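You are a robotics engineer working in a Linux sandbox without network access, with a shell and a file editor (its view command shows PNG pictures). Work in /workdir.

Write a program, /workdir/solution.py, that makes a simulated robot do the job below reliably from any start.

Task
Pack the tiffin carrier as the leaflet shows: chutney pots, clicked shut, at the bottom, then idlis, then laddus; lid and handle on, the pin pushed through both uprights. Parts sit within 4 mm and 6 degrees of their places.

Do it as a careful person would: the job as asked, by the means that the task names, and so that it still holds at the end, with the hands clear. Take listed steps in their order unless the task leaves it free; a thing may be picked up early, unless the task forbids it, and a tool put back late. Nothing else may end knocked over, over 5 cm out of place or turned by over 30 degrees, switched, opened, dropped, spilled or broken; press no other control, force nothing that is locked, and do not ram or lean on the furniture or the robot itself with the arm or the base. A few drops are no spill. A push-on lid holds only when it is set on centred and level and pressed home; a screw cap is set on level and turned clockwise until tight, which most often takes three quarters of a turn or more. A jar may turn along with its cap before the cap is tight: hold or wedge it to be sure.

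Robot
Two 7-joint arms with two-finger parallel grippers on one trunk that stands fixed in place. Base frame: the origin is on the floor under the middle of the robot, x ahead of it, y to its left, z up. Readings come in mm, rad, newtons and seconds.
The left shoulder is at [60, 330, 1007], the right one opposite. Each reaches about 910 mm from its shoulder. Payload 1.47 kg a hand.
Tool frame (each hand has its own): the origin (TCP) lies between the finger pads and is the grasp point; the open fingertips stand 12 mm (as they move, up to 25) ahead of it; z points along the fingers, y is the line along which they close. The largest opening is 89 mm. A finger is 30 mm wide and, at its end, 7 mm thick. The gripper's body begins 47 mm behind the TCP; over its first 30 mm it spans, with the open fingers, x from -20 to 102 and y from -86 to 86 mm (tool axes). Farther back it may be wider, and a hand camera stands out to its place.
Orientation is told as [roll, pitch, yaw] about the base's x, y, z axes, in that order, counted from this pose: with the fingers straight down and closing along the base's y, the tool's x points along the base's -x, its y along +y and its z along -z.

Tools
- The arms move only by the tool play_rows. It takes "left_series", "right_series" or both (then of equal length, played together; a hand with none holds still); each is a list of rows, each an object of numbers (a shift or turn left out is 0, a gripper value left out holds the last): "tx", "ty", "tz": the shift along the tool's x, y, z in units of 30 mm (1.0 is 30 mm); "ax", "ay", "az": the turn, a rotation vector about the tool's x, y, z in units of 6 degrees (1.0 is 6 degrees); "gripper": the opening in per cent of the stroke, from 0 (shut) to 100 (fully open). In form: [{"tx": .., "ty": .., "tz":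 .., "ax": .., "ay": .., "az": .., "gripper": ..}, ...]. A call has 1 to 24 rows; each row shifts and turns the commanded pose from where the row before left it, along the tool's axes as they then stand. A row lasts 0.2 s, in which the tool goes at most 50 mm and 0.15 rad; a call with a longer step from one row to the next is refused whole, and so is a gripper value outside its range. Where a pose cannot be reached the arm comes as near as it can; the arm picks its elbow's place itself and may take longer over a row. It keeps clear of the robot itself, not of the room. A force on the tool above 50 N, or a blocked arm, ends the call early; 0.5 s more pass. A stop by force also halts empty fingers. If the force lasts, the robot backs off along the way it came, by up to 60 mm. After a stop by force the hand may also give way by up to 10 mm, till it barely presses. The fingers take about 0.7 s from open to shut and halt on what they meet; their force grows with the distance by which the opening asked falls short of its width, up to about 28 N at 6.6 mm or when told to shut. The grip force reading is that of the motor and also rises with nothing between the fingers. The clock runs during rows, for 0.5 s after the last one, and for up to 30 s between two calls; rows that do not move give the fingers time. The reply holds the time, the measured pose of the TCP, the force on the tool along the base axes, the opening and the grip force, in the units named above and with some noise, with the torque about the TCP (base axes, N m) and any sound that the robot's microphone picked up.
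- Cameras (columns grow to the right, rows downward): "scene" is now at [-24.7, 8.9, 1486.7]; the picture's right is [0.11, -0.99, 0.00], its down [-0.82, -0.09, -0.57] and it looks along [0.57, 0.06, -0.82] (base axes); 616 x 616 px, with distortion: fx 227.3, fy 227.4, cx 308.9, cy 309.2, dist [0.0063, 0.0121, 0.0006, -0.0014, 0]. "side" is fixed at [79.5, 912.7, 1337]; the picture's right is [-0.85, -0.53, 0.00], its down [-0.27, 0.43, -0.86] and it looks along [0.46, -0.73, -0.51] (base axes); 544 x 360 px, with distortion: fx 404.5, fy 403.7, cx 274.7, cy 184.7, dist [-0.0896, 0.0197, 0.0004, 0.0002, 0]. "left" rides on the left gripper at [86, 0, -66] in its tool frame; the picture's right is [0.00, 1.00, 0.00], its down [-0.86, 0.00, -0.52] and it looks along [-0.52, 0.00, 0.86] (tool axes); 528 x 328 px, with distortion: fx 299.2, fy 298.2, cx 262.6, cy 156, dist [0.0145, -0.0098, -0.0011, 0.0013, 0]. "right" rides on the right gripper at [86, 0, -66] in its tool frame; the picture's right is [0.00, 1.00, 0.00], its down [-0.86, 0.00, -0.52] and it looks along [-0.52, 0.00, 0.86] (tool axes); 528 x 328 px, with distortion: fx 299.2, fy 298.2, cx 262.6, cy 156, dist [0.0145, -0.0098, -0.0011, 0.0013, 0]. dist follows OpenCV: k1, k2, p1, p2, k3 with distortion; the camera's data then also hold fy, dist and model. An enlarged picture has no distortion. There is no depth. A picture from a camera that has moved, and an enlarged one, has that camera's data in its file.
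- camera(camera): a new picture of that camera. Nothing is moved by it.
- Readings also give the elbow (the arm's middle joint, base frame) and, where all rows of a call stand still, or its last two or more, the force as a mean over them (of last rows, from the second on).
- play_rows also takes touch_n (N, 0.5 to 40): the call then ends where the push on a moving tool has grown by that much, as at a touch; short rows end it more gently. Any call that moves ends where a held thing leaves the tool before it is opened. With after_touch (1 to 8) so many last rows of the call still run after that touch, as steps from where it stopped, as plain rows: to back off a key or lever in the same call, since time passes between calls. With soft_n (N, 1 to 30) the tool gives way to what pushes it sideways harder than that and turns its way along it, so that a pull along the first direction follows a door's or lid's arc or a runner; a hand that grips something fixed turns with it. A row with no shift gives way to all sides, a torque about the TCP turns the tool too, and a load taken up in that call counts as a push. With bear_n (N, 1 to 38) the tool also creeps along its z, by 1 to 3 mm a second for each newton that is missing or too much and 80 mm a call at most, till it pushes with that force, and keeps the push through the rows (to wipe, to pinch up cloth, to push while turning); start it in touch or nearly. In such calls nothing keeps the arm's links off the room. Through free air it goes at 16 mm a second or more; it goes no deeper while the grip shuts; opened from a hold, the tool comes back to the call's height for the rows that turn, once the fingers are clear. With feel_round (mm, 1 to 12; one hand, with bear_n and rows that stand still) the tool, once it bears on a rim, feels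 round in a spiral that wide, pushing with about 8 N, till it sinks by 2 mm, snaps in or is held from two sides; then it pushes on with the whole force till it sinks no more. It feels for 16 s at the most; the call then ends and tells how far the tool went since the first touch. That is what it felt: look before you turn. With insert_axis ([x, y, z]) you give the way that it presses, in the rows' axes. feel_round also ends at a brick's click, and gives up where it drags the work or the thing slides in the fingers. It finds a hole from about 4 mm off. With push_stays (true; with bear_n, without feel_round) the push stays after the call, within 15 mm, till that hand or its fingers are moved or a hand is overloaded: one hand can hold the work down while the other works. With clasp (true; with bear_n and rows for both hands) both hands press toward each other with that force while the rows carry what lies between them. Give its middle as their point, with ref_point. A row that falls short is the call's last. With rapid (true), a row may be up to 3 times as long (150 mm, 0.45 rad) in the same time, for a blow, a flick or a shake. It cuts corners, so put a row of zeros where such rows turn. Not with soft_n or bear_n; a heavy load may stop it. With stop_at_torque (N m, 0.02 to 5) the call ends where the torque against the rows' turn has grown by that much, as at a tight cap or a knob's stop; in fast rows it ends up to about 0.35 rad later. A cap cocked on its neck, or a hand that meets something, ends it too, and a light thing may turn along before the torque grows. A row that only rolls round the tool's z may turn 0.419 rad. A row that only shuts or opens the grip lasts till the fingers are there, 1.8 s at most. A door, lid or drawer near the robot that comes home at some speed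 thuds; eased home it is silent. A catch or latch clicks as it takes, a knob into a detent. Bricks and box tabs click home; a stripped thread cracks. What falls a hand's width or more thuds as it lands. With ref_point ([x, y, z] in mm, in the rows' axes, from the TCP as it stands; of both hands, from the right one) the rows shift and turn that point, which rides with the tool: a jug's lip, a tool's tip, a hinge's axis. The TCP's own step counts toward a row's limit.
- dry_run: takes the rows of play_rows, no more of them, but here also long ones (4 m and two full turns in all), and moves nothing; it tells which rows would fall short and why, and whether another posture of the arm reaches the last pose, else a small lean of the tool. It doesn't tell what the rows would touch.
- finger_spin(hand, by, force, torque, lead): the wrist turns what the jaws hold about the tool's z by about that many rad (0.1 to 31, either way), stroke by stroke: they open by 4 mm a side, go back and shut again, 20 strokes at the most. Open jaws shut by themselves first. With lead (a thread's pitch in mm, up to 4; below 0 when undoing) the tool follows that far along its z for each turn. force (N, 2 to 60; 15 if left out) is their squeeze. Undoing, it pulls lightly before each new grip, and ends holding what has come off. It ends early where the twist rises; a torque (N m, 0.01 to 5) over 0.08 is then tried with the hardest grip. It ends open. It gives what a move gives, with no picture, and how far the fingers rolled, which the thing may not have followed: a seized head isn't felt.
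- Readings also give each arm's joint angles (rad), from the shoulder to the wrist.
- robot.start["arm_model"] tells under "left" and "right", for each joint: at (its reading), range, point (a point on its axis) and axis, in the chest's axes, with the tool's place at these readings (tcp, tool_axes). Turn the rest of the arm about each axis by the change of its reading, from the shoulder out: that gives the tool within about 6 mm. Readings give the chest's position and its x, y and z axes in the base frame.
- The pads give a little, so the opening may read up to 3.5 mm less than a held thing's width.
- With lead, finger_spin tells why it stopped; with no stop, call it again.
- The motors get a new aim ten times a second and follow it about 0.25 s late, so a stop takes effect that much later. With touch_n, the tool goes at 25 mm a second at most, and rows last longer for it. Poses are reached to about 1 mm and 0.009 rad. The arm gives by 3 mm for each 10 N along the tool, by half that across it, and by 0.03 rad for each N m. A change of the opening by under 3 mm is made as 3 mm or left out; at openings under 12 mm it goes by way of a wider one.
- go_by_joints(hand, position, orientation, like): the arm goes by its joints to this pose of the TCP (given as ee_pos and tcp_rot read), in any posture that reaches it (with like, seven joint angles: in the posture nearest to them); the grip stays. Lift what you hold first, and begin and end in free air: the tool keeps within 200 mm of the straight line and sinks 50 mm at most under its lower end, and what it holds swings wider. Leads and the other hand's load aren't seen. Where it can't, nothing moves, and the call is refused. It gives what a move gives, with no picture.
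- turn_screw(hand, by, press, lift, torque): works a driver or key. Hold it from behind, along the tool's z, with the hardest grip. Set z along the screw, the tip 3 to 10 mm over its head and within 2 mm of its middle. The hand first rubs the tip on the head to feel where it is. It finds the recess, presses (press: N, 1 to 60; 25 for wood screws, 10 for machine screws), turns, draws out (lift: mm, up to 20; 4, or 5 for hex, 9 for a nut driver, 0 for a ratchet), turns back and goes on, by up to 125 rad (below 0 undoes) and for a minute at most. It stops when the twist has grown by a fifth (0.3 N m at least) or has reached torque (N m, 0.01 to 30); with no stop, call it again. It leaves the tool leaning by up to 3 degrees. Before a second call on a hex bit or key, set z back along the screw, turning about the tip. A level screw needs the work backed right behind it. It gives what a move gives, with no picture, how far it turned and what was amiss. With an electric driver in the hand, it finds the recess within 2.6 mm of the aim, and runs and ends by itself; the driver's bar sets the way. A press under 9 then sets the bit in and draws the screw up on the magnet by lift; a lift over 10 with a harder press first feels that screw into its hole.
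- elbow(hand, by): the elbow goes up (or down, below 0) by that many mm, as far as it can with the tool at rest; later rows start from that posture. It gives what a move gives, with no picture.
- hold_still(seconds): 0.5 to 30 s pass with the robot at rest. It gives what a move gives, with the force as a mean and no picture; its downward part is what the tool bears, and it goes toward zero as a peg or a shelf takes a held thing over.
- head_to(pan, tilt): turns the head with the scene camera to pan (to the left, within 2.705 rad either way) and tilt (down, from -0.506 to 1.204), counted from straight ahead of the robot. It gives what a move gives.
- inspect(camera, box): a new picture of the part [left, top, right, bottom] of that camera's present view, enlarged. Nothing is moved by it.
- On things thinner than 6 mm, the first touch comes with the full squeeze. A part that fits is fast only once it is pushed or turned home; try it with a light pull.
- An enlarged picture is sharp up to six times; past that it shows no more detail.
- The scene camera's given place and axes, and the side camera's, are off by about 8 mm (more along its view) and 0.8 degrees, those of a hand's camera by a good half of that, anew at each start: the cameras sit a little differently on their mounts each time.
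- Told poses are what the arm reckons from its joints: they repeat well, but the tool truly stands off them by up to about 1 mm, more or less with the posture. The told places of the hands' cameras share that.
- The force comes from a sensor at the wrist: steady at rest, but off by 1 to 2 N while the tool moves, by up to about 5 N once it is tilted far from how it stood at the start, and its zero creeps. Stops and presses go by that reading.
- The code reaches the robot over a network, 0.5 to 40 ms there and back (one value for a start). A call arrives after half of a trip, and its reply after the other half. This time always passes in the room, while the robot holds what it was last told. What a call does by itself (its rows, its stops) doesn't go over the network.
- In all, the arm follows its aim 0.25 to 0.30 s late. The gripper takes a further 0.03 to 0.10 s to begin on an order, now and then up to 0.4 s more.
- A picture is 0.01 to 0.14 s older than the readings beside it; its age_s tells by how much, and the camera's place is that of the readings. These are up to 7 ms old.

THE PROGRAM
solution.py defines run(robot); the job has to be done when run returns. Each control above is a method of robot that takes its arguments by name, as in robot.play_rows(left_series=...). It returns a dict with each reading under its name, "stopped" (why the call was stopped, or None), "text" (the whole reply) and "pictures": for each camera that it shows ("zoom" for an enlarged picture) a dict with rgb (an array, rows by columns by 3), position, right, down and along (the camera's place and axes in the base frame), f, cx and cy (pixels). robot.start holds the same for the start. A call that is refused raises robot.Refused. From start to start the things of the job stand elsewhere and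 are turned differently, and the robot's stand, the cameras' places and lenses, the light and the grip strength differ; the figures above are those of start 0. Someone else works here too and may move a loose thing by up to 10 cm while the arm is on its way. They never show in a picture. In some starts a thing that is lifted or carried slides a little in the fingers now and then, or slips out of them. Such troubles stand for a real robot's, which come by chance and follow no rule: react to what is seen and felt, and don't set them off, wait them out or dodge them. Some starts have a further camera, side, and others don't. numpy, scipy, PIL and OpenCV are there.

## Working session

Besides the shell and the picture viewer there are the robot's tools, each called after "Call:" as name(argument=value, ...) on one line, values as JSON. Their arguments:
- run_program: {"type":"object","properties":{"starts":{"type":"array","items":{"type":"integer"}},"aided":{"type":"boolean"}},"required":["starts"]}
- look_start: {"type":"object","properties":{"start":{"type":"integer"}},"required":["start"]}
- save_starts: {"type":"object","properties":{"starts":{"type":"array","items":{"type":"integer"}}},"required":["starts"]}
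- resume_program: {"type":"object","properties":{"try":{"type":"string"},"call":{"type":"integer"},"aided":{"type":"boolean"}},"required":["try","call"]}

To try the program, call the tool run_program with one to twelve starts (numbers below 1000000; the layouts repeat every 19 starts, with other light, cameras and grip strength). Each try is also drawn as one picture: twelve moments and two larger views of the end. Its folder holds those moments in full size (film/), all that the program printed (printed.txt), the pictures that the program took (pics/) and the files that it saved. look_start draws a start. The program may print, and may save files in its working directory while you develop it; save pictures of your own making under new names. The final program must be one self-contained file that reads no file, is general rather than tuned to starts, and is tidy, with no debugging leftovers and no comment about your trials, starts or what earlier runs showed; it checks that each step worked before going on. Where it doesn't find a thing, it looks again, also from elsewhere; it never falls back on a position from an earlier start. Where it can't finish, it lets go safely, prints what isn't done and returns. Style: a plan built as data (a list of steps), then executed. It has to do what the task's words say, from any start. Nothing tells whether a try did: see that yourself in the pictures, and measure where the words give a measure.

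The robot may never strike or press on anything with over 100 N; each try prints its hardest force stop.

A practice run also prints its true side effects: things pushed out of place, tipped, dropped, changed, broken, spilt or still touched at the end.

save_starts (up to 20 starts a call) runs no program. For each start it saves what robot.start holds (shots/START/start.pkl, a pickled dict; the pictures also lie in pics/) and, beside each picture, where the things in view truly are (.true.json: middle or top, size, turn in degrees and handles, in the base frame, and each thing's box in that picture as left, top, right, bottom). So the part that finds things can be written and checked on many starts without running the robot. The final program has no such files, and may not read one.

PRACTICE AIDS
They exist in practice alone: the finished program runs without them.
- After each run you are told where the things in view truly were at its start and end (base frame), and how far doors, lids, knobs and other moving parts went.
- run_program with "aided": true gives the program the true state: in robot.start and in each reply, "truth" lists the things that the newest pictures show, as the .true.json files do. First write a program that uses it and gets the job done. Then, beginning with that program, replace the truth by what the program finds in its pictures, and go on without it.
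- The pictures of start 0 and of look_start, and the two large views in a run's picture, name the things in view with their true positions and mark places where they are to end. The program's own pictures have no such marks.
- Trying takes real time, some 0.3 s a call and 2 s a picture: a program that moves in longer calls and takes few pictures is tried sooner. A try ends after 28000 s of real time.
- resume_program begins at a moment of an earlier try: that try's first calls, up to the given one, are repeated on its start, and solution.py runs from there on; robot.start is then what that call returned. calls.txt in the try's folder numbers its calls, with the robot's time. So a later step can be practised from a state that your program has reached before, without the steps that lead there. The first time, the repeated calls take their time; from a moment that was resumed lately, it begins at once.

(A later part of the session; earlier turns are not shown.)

```bash
cd /workdir; cat src/d_scan.py src/e_world.py
```

```text
# ---------------------------------------------------------------- finding things

@dataclass(eq=False)
class Thing:
    kind: str
    pose: Pose
    packed: bool = False

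    @property
    def solids(self):
        return [self.pose(cloud) for cloud in SOLIDS[self.kind]]

    @property
    def footprint(self):
        return cv2.convexHull(np.vstack(self.solids)[:, :2].astype(np.float32))

    def gap_to(self, place):
        """How far a place lies outside of the thing, seen from above."""
        return -cv2.pointPolygonTest(self.footprint, (float(place[0]), float(place[1])), True)


@dataclass(frozen=True)
class Sign:
    """The patch of colour that gives a kind of thing away."""
    colour: str
    half_size: tuple                           # a radius, or half a length and half a width
    height: float
    count: int = 1                             # how many such things there are
    yaws: tuple = (0,)                         # how the patch may be turned
    doubt: tuple = (8.0, 0.0)                  # how far off (mm, degrees) the patch may tell the pose
    origin: tuple = (0, 0, 0)                  # the thing's origin, from the table under the patch
    sure: float = 0.5                          # the share of its outline that has to lie on edges


SIGNS = {
    "leaflet": Sign("pale", (16, LEAFLET[1]), 0, yaws=tuple(range(-30, 31, 3)), doubt=(10, 4), origin=(-16, 0, 0), sure=0.4),
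    "tray": Sign("tray", TRAY[:2], TRAY[2], yaws=tuple(range(0, 180, 6)), doubt=(8, 4), sure=0.2),
    "tin": Sign("pale", (56,), TIN_HEIGHT, 3, doubt=(12, 90)),
    "lid": Sign("pale", (58,), 6, doubt=(12, 0), sure=0.55),
    "frame": Sign("pale", (60,), FRAME_FLOOR, doubt=(12, 90), sure=0.55),
    "cap": Sign("cap", (25,), 5, 3),
    "laddu": Sign("laddu", (19,), 21, 3, origin=(0, 0, 4)),
    "pot": Sign("pot", (20,), POT_HEIGHT, 3, doubt=(5, 0), sure=0.25),
    "idli": Sign("pale", (24,), 16, 3, origin=(0, 0, 4), sure=0.65),
    "handle": Sign("black", (30, 10), BAR_HEIGHT, yaws=tuple(range(0, 180, 10)), doubt=(21, 12), sure=0.45),
    "pin": Sign("black", (9,), 16, doubt=(9, 180), origin=(0, 0, 16), sure=0.5),
}


def colour_chart(views, chart, colour, z):
    """Where that colour lies at height z, and where any of the views sees."""
    seen = np.array([view.from_above(chart, z, view.clear) for view in views])
    found = np.array([view.from_above(chart, z, view.coloured(colour)) for view in views])
    return found.sum(0) / (seen.sum(0) + 1e-3) * seen.max(0), seen.max(0)


def table_top(views, z):
    """The corners of the table's top, as far as the views show it."""
    chart = Chart([100, -900], [1000, 900], 4.0)
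    green = (colour_chart(views, chart, "table", z)[0] > 0.5).astype(np.uint8)
    patches = cv2.findContours(cv2.morphologyEx(green, cv2.MORPH_OPEN, disc_kernel(2)),
                               cv2.RETR_EXTERNAL, cv2.CHAIN_APPROX_NONE)[0]
    if not patches:
        raise Trouble("the table is not in sight")
    hull = cv2.convexHull(max(patches, key=cv2.contourArea))
    return chart.place(hull[:, 0], z)


def patches(views, sign, top, most):
    """Poses over the table at which a patch of the sign's colour and shape shows, the best first."""
    chart, z = Chart(top.min(0) - 40, top.max(0) + 40, 2.0 if min(sign.half_size) < 15 else 3.0), top[0, 2]
    found, seen = colour_chart(views, chart, sign.colour, z + sign.height)
    ticks = chart.scale * np.arange(-(n := int(np.linalg.norm(sign.half_size) / chart.scale) + 5), n + 1)
    cells, scores = np.dstack(np.meshgrid(ticks, ticks)), []
    for yaw in sign.yaws:
        flat = np.abs(cells @ turned(yaw)[:2, :2])
        outside = (np.linalg.norm(flat, axis=-1, keepdims=True) if len(sign.half_size) == 1 else flat) - sign.half_size
        inner, outer = (cv2.filter2D(found, -1, kernel) / np.maximum(cv2.filter2D(seen, -1, kernel), 0.6 * kernel.sum())
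                        for kernel in (np.float32(outside.max(-1) < 0), np.float32(np.abs(outside.max(-1) - 7) < 5)))
        scores.append(inner - 0.7 * outer)
    over_table = cv2.fillConvexPoly(np.zeros(chart.shape, np.uint8), np.int32((top[:, :2] - chart.low) / chart.scale), 1)
    away_from_ends = cv2.erode(over_table, np.ones((1 + 2 * int(sign.height / chart.scale), 1)))
    best, poses = np.max(scores, 0) * away_from_ends, []
    while len(poses) < most and best.max() > 0.2:
        row, column = np.unravel_index(best.argmax(), best.shape)
        yaw = sign.yaws[np.argmax([score[row, column] for score in scores])]
        poses.append(standing(chart.place([column, row], z), yaw) * Pose(sign.origin))
        cv2.circle(best, (int(column), int(row)), int(1.3 * max(sign.half_size) / chart.scale), 0, -1)
    return poses


def best_view(views, points):
    return max(views, key=lambda view: view.shows(points).mean() / view.grain(points.mean(0)) ** 0.2)


def colour_share(views, kind, pose):
    """How much of the thing's telling patch has its colour, as far as it is in view."""
    sign = SIGNS[kind]
    spots = pose(0.6 * square(1.0, 0.25) * [sign.half_size[0], sign.half_size[-1], 0] + sign.height * UP - sign.origin)
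    coloured = sum(sample(view.coloured(sign.colour), view.pixels(spots)).sum() for view in views)
    return (coloured + 1) / (sum(view.shows(spots).sum() for view in views) + 1)


def centre(views, outline, pose, reach):
    """Fits a round outline that lies within reach of that pose, at its height."""
    view, step = best_view(views, pose(outline(1e4 * UP)[:, :3])), float(np.clip(reach / 5, 1.5, 3.0))
    pose = search(view, outline, [pose], square(reach, step), step)
    pose = search(view, outline, [pose], square(step, step / 3), step / 3)
    return fit(views, outline, pose, UNTURNED, step / 1.5)


def locate(views, kind, pose, reach, turn):
    """Measures a thing that lies within reach (mm) and turn (degrees) of that pose; also returns how sure that is."""
    outline, view = OUTLINES[kind], best_view(views, pose(np.vstack(SOLIDS[kind])[::10]))
    step = float(np.clip(reach / 5, 1.5, 3.0))
    if kind in ROUND:
        pose, support, share = centre(views, outline, pose, reach)
    elif kind in TWO_PARTS:
        pose, support, _ = centre(views, TWO_PARTS[kind][0], pose, reach)
        if support < 0.4:
            return pose, 0.0
        pose, support, share = fit(views, outline, search(view, TWO_PARTS[kind][1], spun(pose, turn)), ON_TABLE, 1.5)
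    else:
        pose, support, share = fit(views, outline, search(view, outline, spun(pose, turn), square(reach, step), step), ON_TABLE)
    return pose, support * min(1.0, 4 * share * len(views), 4 * colour_share(views, kind, pose))


def in_fingers(view, kind, pose, pivot):
    """Measures a held thing, which may have slid or have turned about the pivot's y; also returns how sure that is."""
    outline, freedom = OUTLINES[kind], np.array([3, 1, 3, 1, 8, 1]) * (1, 1, 1, kind == "tin", kind not in FOOD, kind not in ROUND)
    pitches = [pivot * Pose([0, 0, 0], turned(pitch=pitch)) * pivot.inverse() * pose for pitch in range(-24, 25, 4)]
    far = search(view, outline, [pose] if kind in FOOD else pitches, square(9.0, 1.5, [pivot.R[:, 0], UP]))
    unmoved, near, far = (fit([view], outline, start, free, 1.5, 0.4, pivot) for start, free in (
        (pose, freedom * (1, 1, 0, 1, kind not in SMALL, 1)), (pose, freedom), (far, freedom)))
    moved = far if far[1] > near[1] + 0.05 else near
    slight = abs((moved[0] * pose.inverse())(pivot.p)[2] - pivot.p[2]) < 2.0 and moved[0].angle_to(pose) < 3.0
    found, support, _ = unmoved if slight or moved[1] < unmoved[1] + (0.06 if kind in ("pot", "cap") else 0.15) else moved
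    if kind in FOOD and np.linalg.norm(found.p - pose.p) < 2.4:       # no two pieces have quite the same shape
        found = pose
    return found, support * min(1.0, 4 * colour_share([view], kind, found))


def scan(views, top, wanted, known=()):
    """The things that the views show over top, besides the known ones; wanted tells how many of each kind."""
    def vacant(pose):
        return all(other.gap_to(pose.p) > 0 for other in [*known, *things]
                   if other.kind != "tray" and (other.kind != "tin" or kind not in SMALL))

    things = []
    for kind, count in wanted.items():
        sign = SIGNS[kind]
        guesses = patches(views, sign, top, count + (5 if sign.colour in ("pale", "black") else 1)) if count else []
        found = [locate(views, kind, guess, *sign.doubt) for guess in guesses if vacant(guess)]
        for pose, sureness in sorted(found, key=lambda candidate: -candidate[1]):
            if sureness > sign.sure and count and vacant(pose):
                things.append(Thing(kind, pose))
                count -= 1
                for view in views if kind == "leaflet" else ():
                    view.hide(things[-1].solids, 3.0)
    return things
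# ---------------------------------------------------------------- the cameras and what they have seen

TABLE_HEIGHT = 740.0                           # a first guess; the calibration measures it
HEAD_TURN = {"pan": 0.1, "tilt": 0.95}
HEAD_STRIPS = ((-660, -160), (-220, 300), (240, 760))
CALIBRATION_LOOKS = ((380, 60, 0), (370, 60, 20), (370, 180, 20), (390, 180, 0), (370, 300, 20), (380, 300, 0))
MARGINS = {"frame": 2.0, "leaflet": 8.0, "wall": 8.0}


class Eyes:
    """Takes enlarged pictures, and knows how each camera sits and how it shows the table."""

    def __init__(self, robot):
        self.robot, self.lenses = robot, dict(robot.start["pictures"])
        self.mounting, self.tint, self.head = {}, {}, None

    def take(self, camera, box=None, **corrections):
        rows, columns = self.lenses[camera]["rgb"].shape[:2]
        box = [0, 0, columns, rows] if box is None else [int(round(side)) for side in box]
        picture = self.robot.inspect(camera=camera, box=box)["pictures"]["zoom"]
        return View({**picture, **corrections}, self.mounting.get(camera), self.tint.get(camera))

    def box_round(self, camera, where, points):
        """The part of a camera's view that just holds the points, with the camera at that pose."""
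        lens = self.lenses[camera]
        size = np.array(lens["rgb"].shape[1::-1], float)
        local = where.inverse()(points)
        spots = np.array([lens["cx"], lens["cy"]]) + lens["f"] * local[:, :2] / np.maximum(local[:, 2:], 1.0)
        low, high = np.clip(spots.min(0), 0, size), np.clip(spots.max(0), 0, size)
        half = size * np.clip(((high - low) / size).max(), 1 / 6, 1.0) / 2
        middle = np.clip((low + high) / 2, half, size - half)
        return [*(middle - half), *(middle + half)]

    def by_head(self):
        """The table from the head, in three pictures."""
        if self.head is None:
            self.robot.head_to(**HEAD_TURN)
            self.head = self.take("scene").told
        strips = [block([230, y0, TABLE_HEIGHT], [930, y1, TABLE_HEIGHT], 400) for y0, y1 in HEAD_STRIPS]
        return [self.take("scene", self.box_round("scene", self.head, strip)) for strip in strips]

    def by_hand(self, arm, points=None, box=None):
        """A hand camera's picture of the points, or of a box of its view, with the fingers left out."""
        camera = arm.pose * LENS * self.mounting.get(arm.side, Pose([0, 0, 0]))
        part = box if points is None else self.box_round(arm.side, camera, points)
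        view = self.take(arm.side, part, position=arm.pose(LENS.p))
        view.tool, view.opening = view.told * LENS.inverse(), arm.width
        if box is None:
            view.hide([view.tool(block(*corners, 100)) for corners in finger_boxes(arm.width)], 0.5)
        return view

    def learn_tint(self, camera, views):
        self.tint[camera] = table_colour([view.rgb for view in views])
        for view in views:
            view.table = self.tint[camera]

    def calibrate(self, arm, target):
        """Calibrates an arm's camera over a spot of the table. Returns the views and the table's height."""
        views, fingers = [], None
        for distance, yaw, lean in CALIBRATION_LOOKS[::1 if arm.twist(arm.pose) < 0 else -1]:
            arm.go(viewpoint(target, distance, yaw, lean), opening=60.0)
            arm.tuck()
            views.append(self.by_hand(arm, box=[44, 0, 484, 273]))
            fingers = fingers or self.by_hand(arm, box=[114, 140, 414, 328])
        self.learn_tint(arm.side, views)
        self.mounting[arm.side], height = calibrate_hand(views, fingers, target)
        return views, height


def surround(clouds, margin):
    """The points of these clouds, spread out by a margin."""
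    return np.vstack([cloud + margin * heading(angle) for cloud in clouds for angle in range(0, 360, 60)])


class World:
    """The table and the things on it."""

    def __init__(self, top):
        self.top, self.things = top, []
        self.wall = Thing("wall", standing([600, top[:, 1].min() + 5.0, self.z]))

    @property
    def z(self):
        return self.top[0, 2]

    def loose(self, kind):
        return [thing for thing in self.things if thing.kind == kind and not thing.packed]

    def packed(self, *kinds):
        return [thing for thing in self.things if thing.packed and (not kinds or thing.kind in kinds)]

    @property
    def frame(self):
        return self.packed("frame")[0]

    @property
    def tier(self):
        """The uppermost of the frame, the tins in it and the lid."""
        return max(self.packed("frame", "tin", "lid"), key=lambda thing: thing.pose.p[2])

    @property
    def missing(self):
        """How many of each kind are not accounted for."""
        return {kind: sign.count - sum(thing.kind == kind for thing in self.things) for kind, sign in SIGNS.items()}

    @property
    def skyline(self):
        return self.z + (FRAME_HEIGHT + 34.0 if self.packed("handle") else FRAME_HEIGHT)

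    def clouds(self, but=None):
        return {thing: np.vstack(thing.solids) for thing in [*self.things, self.wall] if thing is not but}

    def obstacles(self, place, but=None):
        """The things round a place, the nearest first: the points of each, and the margin to keep from them."""
        found = []
        for thing, cloud in self.clouds(but).items():
            cloud = cloud[np.linalg.norm((cloud - place)[:, :2], axis=1) < 100.0 + 1.2 * (cloud[:, 2] - place[2])]
            if len(cloud):
                found.append((cloud, MARGINS.get(thing.kind, 0.0)))
        return sorted(found, key=lambda entry: np.linalg.norm(entry[0] - place - 40.0 * UP, axis=1).min())

    def seat(self, kind, spot):
        """Where a thing belongs, given its spot in the frame."""
        middle = self.tier if kind in SMALL else self.frame
        place = Pose([*middle.pose.p[:2], self.z], self.frame.pose.R) * spot
        return Pose([*self.room_for_cap(self.pot_at(place)), place.p[2]], place.R) if kind == "cap" else place

    def room_for_cap(self, pot):
        """The spot nearest to a pot's middle at which a cap clears the other caps and the tin's wall."""
        spot, middle = pot.pose.p[:2], self.tier.pose.p[:2]
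        for _ in range(4):
            for other in (cap.pose.p[:2] for cap in self.packed("cap")):
                spot = other + unit(spot - other) * max(apart(spot, other), 2 * CAP_RADIUS + 0.4)
            spot = middle + unit(spot - middle) * min(apart(spot, middle), TIN_INNER - CAP_RADIUS - 0.3)
        return spot

    def peer_in(self, view, thing):
        """Leaves out of a view what hides a thing that lies in the uppermost tin."""
        view.confine(self.tier.pose(circle(TIN_INNER - 1.0, TIN_HEIGHT)))
        nearer = [other for other in self.packed(*SMALL) if other is not thing and other.pose.p[2] > thing.pose.p[2] - 2
                  and apart(other.pose.p, view.camera.p) < apart(thing.pose.p, view.camera.p) + 10.0]
        view.hide([solid for other in nearer for solid in other.solids], 0.5)

    def pot_at(self, place):
        return min(self.packed("pot"), key=lambda pot: apart(pot.pose.p, place.p))

    def move_carrier(self, thing, pose):
        """Notes that a packed thing is now at that pose, and all others with it."""
        change = standing(pose.p, pose.yaw) * standing(thing.pose.p, thing.pose.yaw).inverse()
        for other in self.packed():
            other.pose = change * other.pose

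    def measure_carrier(self, views, reach=6.0, turn=4.0):
        """Measures the carrier by its uppermost tier and its uprights. Returns whether it was there."""
        tier, frame = self.tier, self.frame
        outline = {"frame": disc_outline, "tin": rim_outline, "lid": lid_outline}[tier.kind]
        pose, support, share = centre(views, outline, tier.pose, reach)
        if support < 0.4 or share * len(views) < 0.15:
            return False
        self.move_carrier(tier, pose)
        above = FRAME_FLOOR if tier is frame else pose.p[2] - self.z + (TIN_HEIGHT if tier.kind == "tin" else 6.0)
        outline = functools.partial(upright_outline, above=above)
        pose = search(best_view(views, frame.solids[1]), outline, spun(frame.pose, turn, 1.0))
        play = 0.01 if tier is frame else 1.0
        pose, support, share = fit(views, outline, pose, (play, play, 0, 0, 0, 3), reach=2.0)
        if support > 0.3 and share * len(views) > 0.25:
            self.move_carrier(frame, Pose(frame.pose.p, pose.R))
            frame.pose = pose
        return True

    def take_in(self, views, top=None):
        """Adds the missing things that the views show."""
        for view in views:
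            for thing in self.packed() + self.loose("leaflet"):
                view.hide([np.vstack(thing.solids)] if thing.kind == "leaflet" else thing.solids, 2.0)
        for thing in scan(views, self.top if top is None else top, self.missing, self.things):
            thing.packed = thing.kind == "frame"
            self.things.append(thing)
        for tray, thing in itertools.product(self.loose("tray"), self.things):
            if thing.kind in FOOD and not thing.packed:
                thing.pose = Pose(thing.pose.p, tray.pose.R)

    def room_chart(self, but):
        """A chart of how far each spot of the table lies from its edge and from all things but these."""
        chart = Chart(self.top.min(0) - 10, self.top.max(0) + 10, 2.0)
        free = cv2.fillConvexPoly(np.zeros(chart.shape, np.uint8), np.int32((self.top[:, :2] - chart.low) / 2.0), 1)
        for thing in self.things:
            if thing not in but:
                cv2.fillConvexPoly(free, np.int32(np.round((thing.footprint - chart.low) / 2.0)), 0)
        room = 2.0 * cv2.distanceTransform(free, cv2.DIST_L2, 5)
        return lambda places: sample(room, (np.asarray(places)[..., :2] - chart.low) / 2.0)
```

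```bash
cd /workdir; cat src/f_plan.py
```

```text
# ---------------------------------------------------------------- planning grasps

LIFT = 55.0                                    # every grasp is entered and left by this much of straight way
EASY_REACH = 620.0                             # from a shoulder, seen from above
CARRIER_YAW = -90.0                            # the pin then goes in from the right
ALL_ROUND = tuple(range(0, 360, 15))


@dataclass(frozen=True)
class Grip:
    """How a kind of thing is held."""
    width: float
    height: float                              # of the grasp point, over the thing's origin
    tips: float                                # how far the fingertips reach past the grasp point
    stations: tuple = ((0, 0, 0),)             # x and y of the grasp point, and the tool's yaw
    spins: tuple = ALL_ROUND                   # turns that leave the thing as it was
    leans: tuple = (0, -4, 4, -8, 8, -12, 12, -16, 16, -22, 22)
    rolls: tuple = (0,)
    shifts: tuple = (0,)                       # of the fingers along their own width
    ground: float = -99.0                      # the fingertips' corners stay above this height
    room: float = 16.0                         # the fingers come down this much wider than the thing
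    release: float = 16.0                      # and let go this much wider

    def holds(self):
        """The ways to hold the thing, as the tool's pose in the thing's frame."""
        for (x, y, yaw), lean, roll, shift in itertools.product(self.stations, self.leans, self.rolls, self.shifts):
            hold = tool_pose([x, y, self.height], yaw, lean, roll) * Pose([shift, 0, self.tips - tip_ahead(self.width)])
            lowest = hold([[-15, 0, tip_ahead(self.width)], [15, 0, tip_ahead(self.width)]])[:, 2].min()
            yield hold.raised(max(0.0, self.ground - lowest))


FACETS = 90.0 + 11.25 * np.arange(-2.5, 3)     # a tin's wall is made of flat strips; the fingers take one by its middle
RIM_STATIONS = tuple((*(56.2 * heading(azimuth))[:2], azimuth + side) for azimuth in FACETS for side in (-90, 90))
GRIPS = {
    "frame": Grip(3, 162, 14, ((UPRIGHT, 0, 90), (UPRIGHT, 0, -90)), (0, 180), (0, -10, 10, -20, 20), room=26),
    "tin": Grip(5.2, 36, 12, RIM_STATIONS, (0, 180), (0, -10, 10, -20, 20), room=22),
    "pot": Grip(44, 22, 8, shifts=(-3, 3), release=4),
    "cap": Grip(49.5, 4, 3, shifts=(-3, 3), ground=0.8, room=14, release=3.6),
    "idli": Grip(48, 13, 7, spins=tuple(range(0, 360, 36)), shifts=(-2.5, 2.5), ground=4, room=9, release=4),
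    "laddu": Grip(38, 17, 7, spins=tuple(range(0, 360, 36)), shifts=(-4, 4), room=10, release=4),
    "lid": Grip(48, 15, 3.5, leans=(0, -6, 6, -12, 12), ground=10),
    "handle": Grip(18, BAR_HEIGHT, 15, spins=(0, 180), leans=(0, -10, 10), rolls=(0, -10, 10, -20, 20), room=20),
    "pin": Grip(16, 0, 10, ((-5, 0, 180),), (0,), (0, -10, 10), (0, -10, 10), room=18, release=12),
}


@dataclass
class Move:
    """One thing's way from where it is to a place."""
    arm: Arm
    thing: Thing
    grasp: Pose                                # the tool in the thing's frame
    opening: float                             # of the fingers as they come down on it
    spin: Pose                                 # the thing in the frame of its place
    cost: float


def clearance(tool, boxes, cloud):
    """How far the points stay from these boxes of the tool frame; below 0 some lie inside."""
    local = np.float32(tool.R.T @ (cloud - tool.p).T)
    local = local[:, np.all((local.T > boxes[:, 0].min(0) - 20) & (local.T < boxes[:, 1].max(0) + 20), 1)]
    if local.size == 0:
        return 20.0
    middles, halves = np.float32(boxes.mean(1)).T, np.float32(boxes[:, 1] - boxes[:, 0]).T / 2
    outside = np.abs(local[:, None] - middles[..., None]) - halves[..., None]
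    deepest = float(outside.max(0).min())
    return deepest if deepest < 0 else float(np.sqrt(np.sum(np.maximum(outside, 0) ** 2, 0).min()))


@functools.lru_cache(maxsize=32)
def hand_boxes(opening):
    return np.vstack([finger_boxes(opening), BODY_BOXES])


def cruising(world, tool, load=None):
    """The tool's pose raised till the fingers, and a load given in the tool frame, pass over everything."""
    points = block([-16, -40, 0], [16, 40, 25], 100) if load is None else np.vstack([load, [0, 0, 25]])
    return tool.raised(world.skyline + 13.0 - tool(points)[:, 2].min())


def crowding(tool, boxes, obstacles, give=0.0):
    """How tight it is for the hand among the obstacles, of which those without a margin may give way by so much."""
    cost = 0.0
    for cloud, margin in obstacles:
        gap = clearance(tool, boxes, cloud) - margin
        if gap < (0.0 if margin else -give):
            return np.inf
        cost += max(0.0, 8.0 / (gap + 2.0) - 0.5) if gap > 0 else 3.5 - 3.0 * gap
    return cost


def straining(world, arm, tool, load, obstacles):
    """How hard it is for an arm to come down to a tool pose with that load; infinite where it cannot."""
    slack = min(arm.slack(tool), arm.slack(tool.raised(LIFT)))
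    if slack < 3.0:
        return np.inf
    high, cost = cruising(world, tool, load), 40.0 / (slack + 5.0)
    inward = arm.within_reach(high).p - high.p
    if not inward.any():
        return cost
    boxes = np.vstack([hand_boxes(60.0), [[load.min(0), load.max(0)]]])
    return cost + 0.02 * np.linalg.norm(inward) + crowding(tool.raised(LIFT + 10).shifted(inward), boxes, obstacles)


def plan_move(world, arms, thing, place):
    """The least awkward way to bring a thing to a place in one grasp, or None."""
    def cheapest(pose, turns, opening, obstacles, give, budget):
        """For each arm, the cost and the turn of the best way to hold the thing at that pose."""
        choice, boxes = {arm: (budget[arm], None) for arm in arms if budget[arm] > 0}, hand_boxes(opening)
        for turn in (standing([0, 0, 0], angle) for angle in turns if choice):
            tool = pose * turn * hold
            tight = crowding(tool, boxes, obstacles, give)
            for arm in (arm for arm in choice if tight < choice[arm][0]):
                cost = tight + straining(world, arm, tool, load, obstacles)
                choice[arm] = (cost, turn) if cost < choice[arm][0] else choice[arm]
        return {arm: found for arm, found in choice.items() if found[1]}

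    grip, best = GRIPS[thing.kind], None
    at_pick, at_place = world.obstacles(thing.pose.p, thing), world.obstacles(place.p, thing)
    spins = ALL_ROUND if thing.kind in ROUND else grip.spins
    opening = grip.width + (grip.release if world.frame.gap_to(thing.pose.p) < 0 else grip.room)
    arms = [arm for arm in arms if max(apart(pose.p, arm.shoulder) for pose in (thing.pose, place)) < 860.0]
    for hold in grip.holds():
        load, ceiling = hold.inverse()(np.vstack(SOLIDS[thing.kind])[::5]), best.cost if best else 1e3
        base = {arm: 0.08 * hold.tilt + 0.01 * max(0.0, apart(thing.pose.p, arm.shoulder) - 500.0) for arm in arms}
        budget = {arm: ceiling - base[arm] for arm in arms}
        placing = cheapest(place, spins, grip.width + grip.release, at_place, 2.5, budget)
        budget = {arm: ceiling - base[arm] - placing[arm][0] if arm in placing else 0.0 for arm in arms}
        for arm, (picking, at) in cheapest(thing.pose, grip.spins, opening, at_pick, 0.5, budget).items():
            cost = base[arm] + placing[arm][0] + picking
            if best is None or cost < best.cost:
                best = Move(arm, thing, at * hold, opening, placing[arm][1] * at.inverse(), cost)
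    return best


def free_spots(world, arms, thing):
    """Places on the table where a thing could be set down to be taken anew, the best first."""
    places = world.frame.pose.p + square(300, 20)
    room = world.room_chart([thing])(places) - np.linalg.norm(np.vstack(SOLIDS[thing.kind])[:, :2], axis=1).max()
    stretch = np.array([max(apart(place, arm.shoulder) for arm in arms) for place in places])
    costs = np.maximum(stretch - EASY_REACH, 0) + 3 * np.maximum(30 - room, 0) + 0.1 * np.linalg.norm(places - thing.pose.p, axis=1)
    return [standing(places[k], CARRIER_YAW).raised(8.0 if thing.kind == "pin" else 0.0) for k in np.argsort(costs) if room[k] > 8.0]


def carrier_spot(world, arms):
    """Where the carrier should stand for both hands to work on it; the way there has to be free."""
    start = world.frame.pose.p
    room = world.room_chart(world.packed())
    places = start + square(200, 5)
    ways = start + np.linspace(0, 1, 25)[:, None, None] * (places - start)
    radius = 68.0 if world.packed("tin") else 64.5
    free = room(ways).min(0) >= min(radius + 4.0, room(start[None])[0] - 0.5)
    costs = sum(np.maximum(np.linalg.norm((places - arm.shoulder)[:, :2], axis=1) - EASY_REACH, 0) ** 2 / 50 for arm in arms)
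    costs += np.maximum(radius + 25 - room(places), 0) ** 2 / 20 + 0.05 * np.linalg.norm(places - start, axis=1)
    costs[len(places) // 2] -= 12.0
    return standing(places[np.where(free, costs, np.inf).argmin()], CARRIER_YAW)


def plan_carry(world, arms, goal):
    """The arm, its hold on an upright, and the carrier's poses on the way to goal; or None."""
    start, grip, best = world.frame.pose, GRIPS["frame"], (np.inf, None)
    obstacles = [np.vstack(thing.solids) for thing in world.things if not thing.packed]
    for turn in (wrap(goal.yaw - start.yaw, 180), wrap(goal.yaw - start.yaw + 180, 360)):
        rows = max(np.linalg.norm(goal.p - start.p) / 10.0, abs(turn) / 4.0)
        way = [standing(start.p + s * (goal.p - start.p), start.yaw + s * turn) for s in [0, *gently(rows)]]
        for arm, hold, spin in itertools.product(arms, grip.holds(), grip.spins):
            hold = standing([0, 0, 0], spin) * hold
            tools = [pose * hold for pose in way]
            slack = min(arm.slack(tool) for tool in [*tools[::2], tools[0].raised(40), tools[-1].raised(40)])
            cost = 40.0 / (slack + 5.0) + 0.15 * hold.tilt + 0.01 * abs(turn) if slack > 3.0 else np.inf
            if cost < best[0] and min(clearance(tool, hand_boxes(30), c) for tool in tools[::3] for c in obstacles) > 8.0:
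                best = (cost, (arm, hold, way))
    return best[1]


def lookouts(world, arm, target, obstacles):
    """Two poses from which an arm's camera sees a spot of the carrier from directions far apart."""
    poses = [viewpoint(target, 300.0, yaw, lean) for yaw in range(100, 261, 20) for lean in range(-10, 81, 10)]
    poses = [pose for pose in poses if arm.slack(pose) > 10.0 and cruising(world, pose).p[2] < pose.p[2]
             and all(clearance(pose, hand_boxes(STROKE), cloud) >= 15.0 for cloud in obstacles)]

    def worth(pair):
        first, second = (world.frame.pose.R.T @ pose.R @ GAZE for pose in pair)
        return abs(np.cross(first, second)[0]) + 1.2 * min(abs(first[0]), abs(second[0]), 0.5)

    if len(poses) < 2:
        raise Trouble(f"the {arm.side} hand finds no place to watch from")
    return sorted(max(itertools.combinations(poses, 2), key=worth), key=lambda pose: pose.angle_to(arm.pose))
```

```bash
cd /workdir; cat src/g_job.py
```

```text
# ---------------------------------------------------------------- the job

@dataclass
class Load:
    """A thing in a hand."""
    arm: Arm
    thing: Thing
    inside: Pose                               # the thing in the tool frame

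    @property
    def points(self):
        return self.inside(np.vstack(SOLIDS[self.thing.kind])[::5])


class Job:
    """The robot at its table. The public methods are the actions of the plan."""

    def __init__(self, robot):
        readings = dict(robot.start)
        self.arms = [Arm(robot, readings, side) for side in ("left", "right")]
        self.eyes, self.world, self.load = Eyes(robot), None, None
        self.attempt = 0

    # ---- moving about

    def _park(self, arm):
        home = np.array([380.0, np.sign(arm.shoulder[1]) * 340.0, 1200.0])
        if np.linalg.norm(arm.pose.p - home) < 30.0:
            return
        if self.world is None and abs(arm.aim.p[1]) > 450.0:
            arm.swing_up(home[2] + 60.0)       # the hand may hang over the wall beside the table, or behind it
        goal = tool_pose(home, 120.0 if arm.twist(arm.pose) < 0 else 240.0)
        arm.drive(self._flight(arm, goal))
        arm.tuck()

    def _flight(self, arm, goal):
        """Rows that lead up, across over everything, and down to a pose."""
        if self.world is None:
            return arm.route(goal)
        load = self.load.points if self.load and self.load.arm is arm else None
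        ends = [arm.within_reach(max(pose, cruising(self.world, pose, load), key=lambda p: p.p[2])) for pose in (arm.aim, goal)]
        stops = [pose for pose, end in zip(ends, (arm.aim, goal)) if np.linalg.norm(pose.p - end.p) > 3.0]
        rows = arm.route(*stops, goal)
        return [arm.within_reach(row) for row in rows[:-1]] + [goal]

    def _travel(self, arm, goal, opening=None):
        for other in self.arms:
            if other is not arm:
                self._park(other)
        nearby = apart(arm.aim.p, goal.p) < 12.0 and arm.aim.angle_to(goal) < 8.0
        arm.drive(arm.route(goal) if nearby else self._flight(arm, goal), opening)
        if cruising(self.world, goal).p[2] < goal.p[2] + 5.0:
            arm.tuck()

    def _hover(self, arm, tool, higher=0.0, opening=None):
        """Goes to the height of passage over a tool pose."""
        load = self.load.points if self.load else None
        self._travel(arm, arm.within_reach(cruising(self.world, tool, load).raised(higher)), opening)

    # ---- looking

    def look_at_table(self, _step):
        """Calibrates the cameras and finds the things."""
        self.world = None
        for arm in self.arms[::-1]:
            self._park(arm)
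        self.eyes.mounting.clear()
        tiles = self.eyes.by_head()
        self.eyes.learn_tint("scene", tiles)
        front = table_top(tiles, TABLE_HEIGHT)[:, 0].min()
        middle = np.array([np.clip(front + 170.0, 430.0, 530.0) + 25.0 * self.attempt, 60.0, TABLE_HEIGHT])
        views, heights = [], []
        for arm in self.arms:
            seen, height = self.eyes.calibrate(arm, middle + [0, np.sign(arm.shoulder[1]) * 235.0, 0])
            views, heights = views + seen[::2], heights + [height]
            self._park(arm)
        middle[2] = np.mean(heights)
        self.eyes.mounting["scene"] = calibrate_head(tiles, views, middle)
        self.world = World(table_top(tiles, middle[2]))
        self.world.take_in(tiles)
        for kind, count in self.world.missing.items():
            if count:
                self._look_around(kind)
        if not self.world.packed("frame"):
            raise Trouble("the frame was not found")

    def _look_around(self, kind):
        """Looks for missing things with the hand cameras, from all over the table."""
        front = self.world.top[:, 0].min()
        for y, x, yaw in ((120, 350, 180), (450, 350, 120), (450, 120, 240), (120, 120, 180),
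                          (-100, 120, 180), (-350, 120, 120), (-350, 350, 240), (-100, 350, 180)):
            if not self.world.missing[kind]:
                return
            arm = self.arms[y < 0]
            self._travel(arm, arm.within_reach(viewpoint([front + x, y, self.world.z], 380.0, yaw, 22.0)), STROKE)
            self.world.take_in([self.eyes.by_hand(arm)])

    def _survey(self):
        """Finds the carrier and all loose things anew."""
        for arm in self.arms:
            self._park(arm)
        tiles, world = self.eyes.by_head(), self.world
        frame = world.packed("frame")
        world.things = world.loose("leaflet") + (world.packed() if world.packed("tin") else [])
        if world.packed() and not world.measure_carrier(tiles, 9.0):
            world.measure_carrier(tiles, 110.0, 45.0)
        world.take_in(tiles)
        if not world.packed():
            world.things += frame
        self._face_frame()

    def _face_frame(self):
        """The frame looks the same from both ends; its x is taken to point to the side of the pin's knob."""
        frame = self.world.frame
        if not self.world.packed("pot") and abs(wrap(frame.pose.yaw - CARRIER_YAW)) > 90.0:
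            frame.pose = frame.pose * standing([0, 0, 0], 180.0)

    def _look_at_carrier(self, arm, reach=7.0, turn=4.0):
        """Measures the carrier from where the hand is."""
        world = self.world
        clouds = [world.tier.pose(circle(TIN_OUTER, TIN_HEIGHT if world.tier.kind == "tin" else 4.0, 1.0))]
        if arm.pose.p[2] > world.skyline:
            clouds.append(world.frame.pose(block([-64, -8, 170], [64, 8, 180])))
        if not world.measure_carrier([self._picture(arm, clouds, reach)], reach, turn):
            raise Trouble("the carrier is not where it was")

    def _picture(self, arm, clouds, margin):
        """A hand camera's picture of these solids, with the hand's load left out."""
        view = self.eyes.by_hand(arm, surround(clouds, margin))
        if self.load and self.load.arm is arm:
            view.hide([(view.tool * self.load.inside)(cloud) for cloud in SOLIDS[self.load.thing.kind]], 1.5)
        return view

    def _measure_load(self):
        """Looks how the load sits in the fingers."""
        load = self.load
        kind, grip = load.thing.kind, GRIPS[load.thing.kind]
        if not self._holding():
            raise Trouble(f"the {kind} slipped from the fingers")
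        view = self.eyes.by_hand(load.arm, surround([load.arm.pose(load.points)], 6.0))
        pivot = standing(view.tool([0, 0, tip_ahead(grip.width) - grip.tips]), tool_angles(view.tool)[0])
        pose, sureness = in_fingers(view, kind, view.tool * load.inside, pivot)
        if sureness < 0.7 * SIGNS[kind].sure:
            raise Trouble(f"the {kind} is not in the fingers as it should be")
        load.inside = view.tool.inverse() * pose

    def _find(self, arm, thing, reach=8.0, turn=6.0):
        """Measures a thing from where the hand is. Returns whether it was there."""
        view = self._picture(arm, thing.solids, reach + 6.0)
        if thing.kind in SMALL and self.world.frame.gap_to(thing.pose.p) < 0:
            self.world.peer_in(view, thing)
        pose, sureness = locate([view], thing.kind, thing.pose, reach, turn)
        if sureness > 0.85 * SIGNS[thing.kind].sure:
            thing.pose = pose
        return sureness > 0.85 * SIGNS[thing.kind].sure

    # ---- taking and giving

    def _close(self, arm, kind):
        """Shuts the fingers on a thing: fully on a hard one, and on food till they just hold it."""
        width = GRIPS[kind].width
        if kind not in FOOD:
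            arm.grip(0.0, wait=1)
            if abs(arm.width - width) > (2.0 if kind == "frame" else 3.5):
                raise Trouble(f"the fingers did not close on the {kind}")
            return
        asked = width - 2.3
        for _ in range(4):
            arm.grip(asked, wait=3)
            squeeze = self._steady_squeeze(arm)
            if squeeze > 1.3:
                return
            asked -= 1.3 if squeeze < 0.4 else 0.7
            arm.grip(asked + 9.0)
        raise Trouble(f"the fingers did not find the {kind}")

    @staticmethod
    def _steady_squeeze(arm):
        before = arm.squeeze
        for _ in range(4):
            arm.force()
            if abs(arm.squeeze - before) < 0.6:
                break
            before = arm.squeeze
        return arm.squeeze

    def _holding(self):
        arm, kind = self.load.arm, self.load.thing.kind
        return arm.squeeze > 0.5 and arm.width > GRIPS[kind].width - (2.0 if kind == "frame" else 8.0 if kind in FOOD else 4.0)

    def _pick(self, move):
        arm, thing = move.arm, move.thing
        self._travel(arm, (thing.pose * move.grasp).raised(LIFT), move.opening)
        if not self._find(arm, thing):
            raise Trouble(f"the {thing.kind} is not where it was")
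        goal = thing.pose * move.grasp
        if arm.feel(goal, via=[goal.raised(LIFT - 8.0)]) > 2.5:
            raise Trouble(f"the fingers met something on their way to the {thing.kind}")
        self._close(arm, thing.kind)
        inside = arm.pose.inverse() * thing.pose
        inside.p[1] = move.grasp.inverse().p[1]
        self.load = Load(arm, thing, inside)
        arm.go(arm.aim.raised(LIFT), speed=120.0)
        if not self._holding():
            raise Trouble(f"the {thing.kind} slipped from the fingers")

    def _let_go(self, height):
        """Lets go of the load, which rests at that height, and lifts the hand off."""
        load, self.load = self.load, None
        pose = load.arm.pose * load.inside
        load.thing.pose = standing([*pose.p[:2], height], pose.yaw)
        load.arm.grip(load.arm.width + GRIPS[load.thing.kind].release, wait=1)
        load.arm.go(load.arm.within_reach(load.arm.aim.raised(LIFT)), speed=120.0)

    def _set_down(self, place):
        """Sets the load down at a place on the table."""
        arm, soft = self.load.arm, self.load.thing.kind in FOOD
        goal = place * self.load.inside.inverse()
        self._travel(arm, goal.raised(LIFT))
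        arm.feel(goal, 2.5 if soft else 4.0, beyond=0.0 if soft else 3.0)
        self._let_go(place.p[2])

    def recover(self):
        """Puts back what is held, clears the hands and looks at the table again."""
        for arm in self.arms:
            arm.aim = arm.pose
            if self.world and arm.aim.p[2] < self.world.skyline + 20.0 and not (self.load and self.load.arm is arm):
                arm.follow(arm.route(arm.within_reach(arm.aim.raised(LIFT)), speed=80.0))
        if self.load and self._holding():
            arm = self.load.arm
            arm.follow(arm.route(arm.within_reach(arm.aim.raised(20.0)), speed=80.0))
            self._set_down(self.load.thing.pose)
        self.load = None
        if self.world:
            self._survey()

    # ---- the steps

    def stand_carrier(self, _step):
        """Carries the frame, with what is in it, to where both hands can work on it."""
        world, goal = self.world, carrier_spot(self.world, self.arms)
        if apart(goal.p, world.frame.pose.p) > 1.0 or abs(wrap(goal.yaw - world.frame.pose.yaw, 180)) > 8.0:
            for looked in (False, True):
                plan = plan_carry(world, self.arms, goal)
                if plan is None:
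                    raise Trouble("no hand can carry the frame")
                arm, hold, way = plan
                self._hover(arm, way[0] * hold, 0.0 if looked else 30.0, GRIPS["frame"].room)
                self._look_at_carrier(arm)
            start = world.frame.pose * hold
            if arm.feel(start, via=[start.raised(36.0)]) > 2.5:
                raise Trouble("the fingers met something on their way to the upright")
            self._close(arm, "frame")
            try:
                arm.drive(arm.route(start.raised(6.0), speed=20.0) + [(pose * hold).raised(6.0) for pose in way[1:]])
            finally:
                arm.feel(arm.aim.raised(start.p[2] - arm.aim.p[2] - 1.0), beyond=6.0)
                arm.grip(GRIPS["frame"].room, wait=1)
                moved = arm.pose * hold.inverse()
                world.move_carrier(world.frame, standing([*moved.p[:2], world.z], moved.yaw))
            self._hover(arm, arm.aim, 30.0)
            self._look_at_carrier(arm, 9.0, 8.0)
        self._face_frame()

    def _choose(self, step):
        """The easiest way to bring a thing to the step's place; one that is out of reach is fetched first."""
        world = self.world
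        if not world.loose(step.kind):
            self._look_around(step.kind)
        things = sorted(world.loose(step.kind), key=lambda thing: apart(thing.pose.p, world.frame.pose.p))
        if not things:
            raise Trouble(f"no {step.kind} was found")
        seat = world.seat(step.kind, step.spot)
        for thing in things[:1] if world.frame.gap_to(things[0].pose.p) < 0 else things:
            move = plan_move(world, self.arms, thing, seat)
            if move:
                return move
        for place in free_spots(world, self.arms, things[0])[:12:3]:
            fetch = plan_move(world, self.arms, things[0], place)
            if fetch and plan_move(world, self.arms, Thing(step.kind, place * fetch.spin), seat):
                self._pick(fetch)
                self._set_down(place * fetch.spin)
                move = plan_move(world, self.arms, things[0], seat)
                if move:
                    return move
        raise Trouble(f"no hand can bring the {step.kind} to its place")

    def _aim(self, step, move):
        """The tool's pose that puts the load in its place."""
        return self.world.seat(step.kind, step.spot) * move.spin * self.load.inside.inverse()

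    def _sight(self, step, move):
        """Measures the load and its place from where the hand is."""
        self._measure_load()
        self._look_at_carrier(move.arm)
        if step.kind == "cap" and move.arm.pose.p[2] < self.world.skyline:
            self._find(move.arm, self.world.pot_at(self.world.seat(step.kind, step.spot)), 3.0, 0.0)

    def _lower(self, step, move):
        """Lowers the load into its place, trying a little aside where it rests too high. Returns whether it is down."""
        arm, world, soft = move.arm, self.world, step.kind in FOOD
        seat, via = self._aim(step, move), []
        if step.kind in SMALL:
            inward = INWARD[step.kind] * unit((world.tier.pose.p - world.seat(step.kind, step.spot).p) * [1, 1, 0])
            clear = SOLIDS[step.kind][0][:, 2].max() + 3.0
            arm.settle(seat.raised(LIFT - 5.0).shifted(inward))
            via = [seat.raised(clear + 4.0).shifted(inward), seat.raised(clear)]
        for nudge in NUDGES.get(step.kind, [(0, 0)]):
            goal = seat.shifted(world.frame.pose.R @ [*nudge, 0.0])
            if not via:
                arm.settle(goal.raised(arm.aim.p[2] - goal.p[2]))
            short = arm.feel(goal.raised(0.5 if soft else 0.0), 2.5 if soft else 4.0, 0.0 if soft else 6.0, via)
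            if short < 3.0 or (step.kind in SMALL and short > 8.0):
                return short < 3.0
            via = []
            arm.go(arm.aim.raised(6.0), speed=60.0)
        return False

    def _snap_shut(self, arm, cap):
        """Presses a cap that lies on its pot home with the shut fingers."""
        yaw, lean, _ = tool_angles(arm.aim)
        tool = tool_pose(cap.pose([0, 0, CAP_HEIGHT]), yaw, lean) * Pose([np.clip(2.0 * lean, -10, 10), 0, -tip_ahead(0.0)])
        self._travel(arm, tool.raised(LIFT), 0.0)
        snapped = abs(arm.feel(tool, beyond=6.0)) < 6.0 and arm.press(28.0)
        arm.go(arm.aim.raised(LIFT), speed=120.0)
        arm.grip(60.0)
        if not snapped:
            raise Trouble("the cap does not click shut")

    def _check(self, arm, thing, step):
        """Looks whether a thing sits in its place, and counts it as packed if so."""
        if step.kind in SMALL:
            self._look_at_carrier(arm)
        if not self._find(arm, thing):
            raise Trouble(f"the {step.kind} is not seen in its place")
        off = apart(thing.pose.p, self.world.seat(step.kind, step.spot).p)
        if off > TOLERANCE:
            raise Trouble(f"the {step.kind} sits {off:.1f} mm from its place")
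        thing.packed = True

    def pack(self, step):
        """Brings a thing to its place in the carrier."""
        move = self._choose(step)
        arm = move.arm
        if step.kind not in SMALL:
            self._hover(arm, self.world.seat(step.kind, step.spot) * move.spin * move.grasp, 25.0, 60.0)
            self._look_at_carrier(arm)
        self._pick(move)
        for _ in range(3):
            self._hover(arm, self._aim(step, move))
            self._sight(step, move)
            if step.kind in SMALL:
                self._travel(arm, self._aim(step, move).raised(LIFT))
                self._sight(step, move)
            if self._lower(step, move):
                break
        else:
            raise Trouble(f"the {step.kind} does not go down into its place")
        shut = step.kind != "cap" or arm.press(20.0)
        self._let_go(self.world.seat(step.kind, step.spot).p[2])
        if not shut:
            self._snap_shut(arm, move.thing)
        self._check(arm, move.thing, step)

    def _watch_pin(self, watcher):
        """Measures the pin and the uprights with the other hand's camera. Returns their poses."""
        world, load = self.world, self.load
        hand = [load.arm.pose(block(*corners, 8.0)) for corners in hand_boxes(load.arm.width)]
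        spot, views = world.frame.pose([30, 0, HOLE_HEIGHT]), []
        for pose in lookouts(world, watcher, spot, [np.vstack(hand), *world.clouds(but=load.thing).values()]):
            watcher.drive(self._flight(watcher, pose), STROKE)
            views.append(self.eyes.by_hand(watcher, world.frame.pose(block([-75, -15, 140], [150, 15, 190], 50))))
            views[-1].hide(hand)
        outline = functools.partial(upright_outline, above=HOLE_HEIGHT - 5.5)
        frame, support, _ = fit(views, outline, world.frame.pose, (2, 2, 2, 0, 0, 2))
        pin = load.arm.pose * load.inside
        pin = search(views[0], shaft_outline, [pin], square(6, 1.5, [UP]))
        pin, pin_support, _ = fit(views, shaft_outline, pin, (3, 3, 3, 0, 3, 3))
        if min(support, pin_support) < 0.3:
            raise Trouble("the pin and the holes are not seen clearly")
        return pin, frame

    def lock(self, step):
        """Pushes the pin through both uprights."""
        world, move = self.world, self._choose(step)
        arm, watcher = move.arm, self.arms[move.arm is self.arms[0]]
        self._hover(arm, world.seat("pin", step.spot) * move.spin * move.grasp, 25.0, 60.0)
        self._look_at_carrier(arm)
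        self._pick(move)
        drawn = Pose([-(PIN_TIP - step.spot.p[0] + UPRIGHT + 12.0), 0, 0])
        self._travel(arm, world.seat("pin", step.spot) * drawn * self.load.inside.inverse())
        pin, frame = self._watch_pin(watcher)
        goal = frame * step.spot * pin.inverse() * arm.pose
        along = (frame * step.spot).R[:, 0]
        arm.settle(goal.shifted(drawn.p[0] * along))
        free = arm.force()
        for depth in (20.0, 124.0, 146.0, -drawn.p[0]):
            short = arm.feel(goal.shifted((drawn.p[0] + depth) * along), 4.0)
            arm.force()
        self._let_go(world.seat("pin", step.spot).p[2])
        self._check(arm, move.thing, step)

    def clear_hands(self, _step):
        for arm in self.arms:
            self._park(arm)


# ---------------------------------------------------------------- the plan

TOLERANCE = 3.0
ATTEMPTS = 5
INWARD = {"pot": 2.0, "cap": 3.0, "idli": 3.0, "laddu": 0.0}     # off the tin's wall, while passing its rim
CROSS = [(0, 0), (1.5, 0), (-1.5, 0), (0, 2), (0, -2), (3, 0), (-3, 0)]
NUDGES = {                                     # tries round the aim, in the frame's axes
    "tin": CROSS, "lid": CROSS, "handle": CROSS,
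    "cap": [(0, 0)] + [1.6 * heading(azimuth)[:2] for azimuth in (0, 180, 60, 240, 120, 300)],
}


@dataclass(frozen=True)
class Step:
    name: str
    action: object
    kind: str = None
    spot: Pose = None                          # the thing's place in the frame


def tin(level):
    return Step(f"put tin {level + 1} in the frame", Job.pack, "tin", Pose([0, 0, FRAME_FLOOR + level * TIN_PITCH]))


def three(verb, kind, level, radius, over_floor=0.0):
    height = FRAME_FLOOR + level * TIN_PITCH + TIN_FLOOR + over_floor
    return [Step(f"{verb} {kind} {number}", Job.pack, kind, standing(radius * heading(azimuth) + height * UP, azimuth))
            for number, azimuth in enumerate((90, 210, 330), 1)]


PLAN = [
    Step("look at the table", Job.look_at_table),
    Step("stand the frame within reach", Job.stand_carrier),
    tin(0),
    *three("pack", "pot", 0, 29.6),
    *three("click on", "cap", 0, 29.6, POT_HEIGHT - 5.0),
    Step("stand the carrier within reach of the tray", Job.stand_carrier),
    tin(1),
    *three("pack", "idli", 1, 29.3),
    tin(2),
    *three("pack", "laddu", 2, 24.0),
    Step("put the lid on", Job.pack, "lid", Pose([0, 0, 135.0])),
    Step("put the handle on", Job.pack, "handle", Pose([0, 0, 154.0])),
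    Step("push the pin through", Job.lock, "pin", standing([82.2, 0, HOLE_HEIGHT], 180.0)),
    Step("clear the hands", Job.clear_hands),
]


def carry_out(job, step):
    """Tries a step till it is done. Returns whether it is."""
    for job.attempt in range(ATTEMPTS):
        try:
            if job.attempt:
                job.recover()
            step.action(job, step)
            return True
        except Trouble as trouble:
            print(f"{step.name}: {trouble}")
    return False


def run(robot):
    job = Job(robot)
    for number, step in enumerate(PLAN):
        if not carry_out(job, step):
            print("Not done:", "; ".join(rest.name for rest in PLAN[number:]))
            job.recover()
            return
    print("The carrier is packed.")
```

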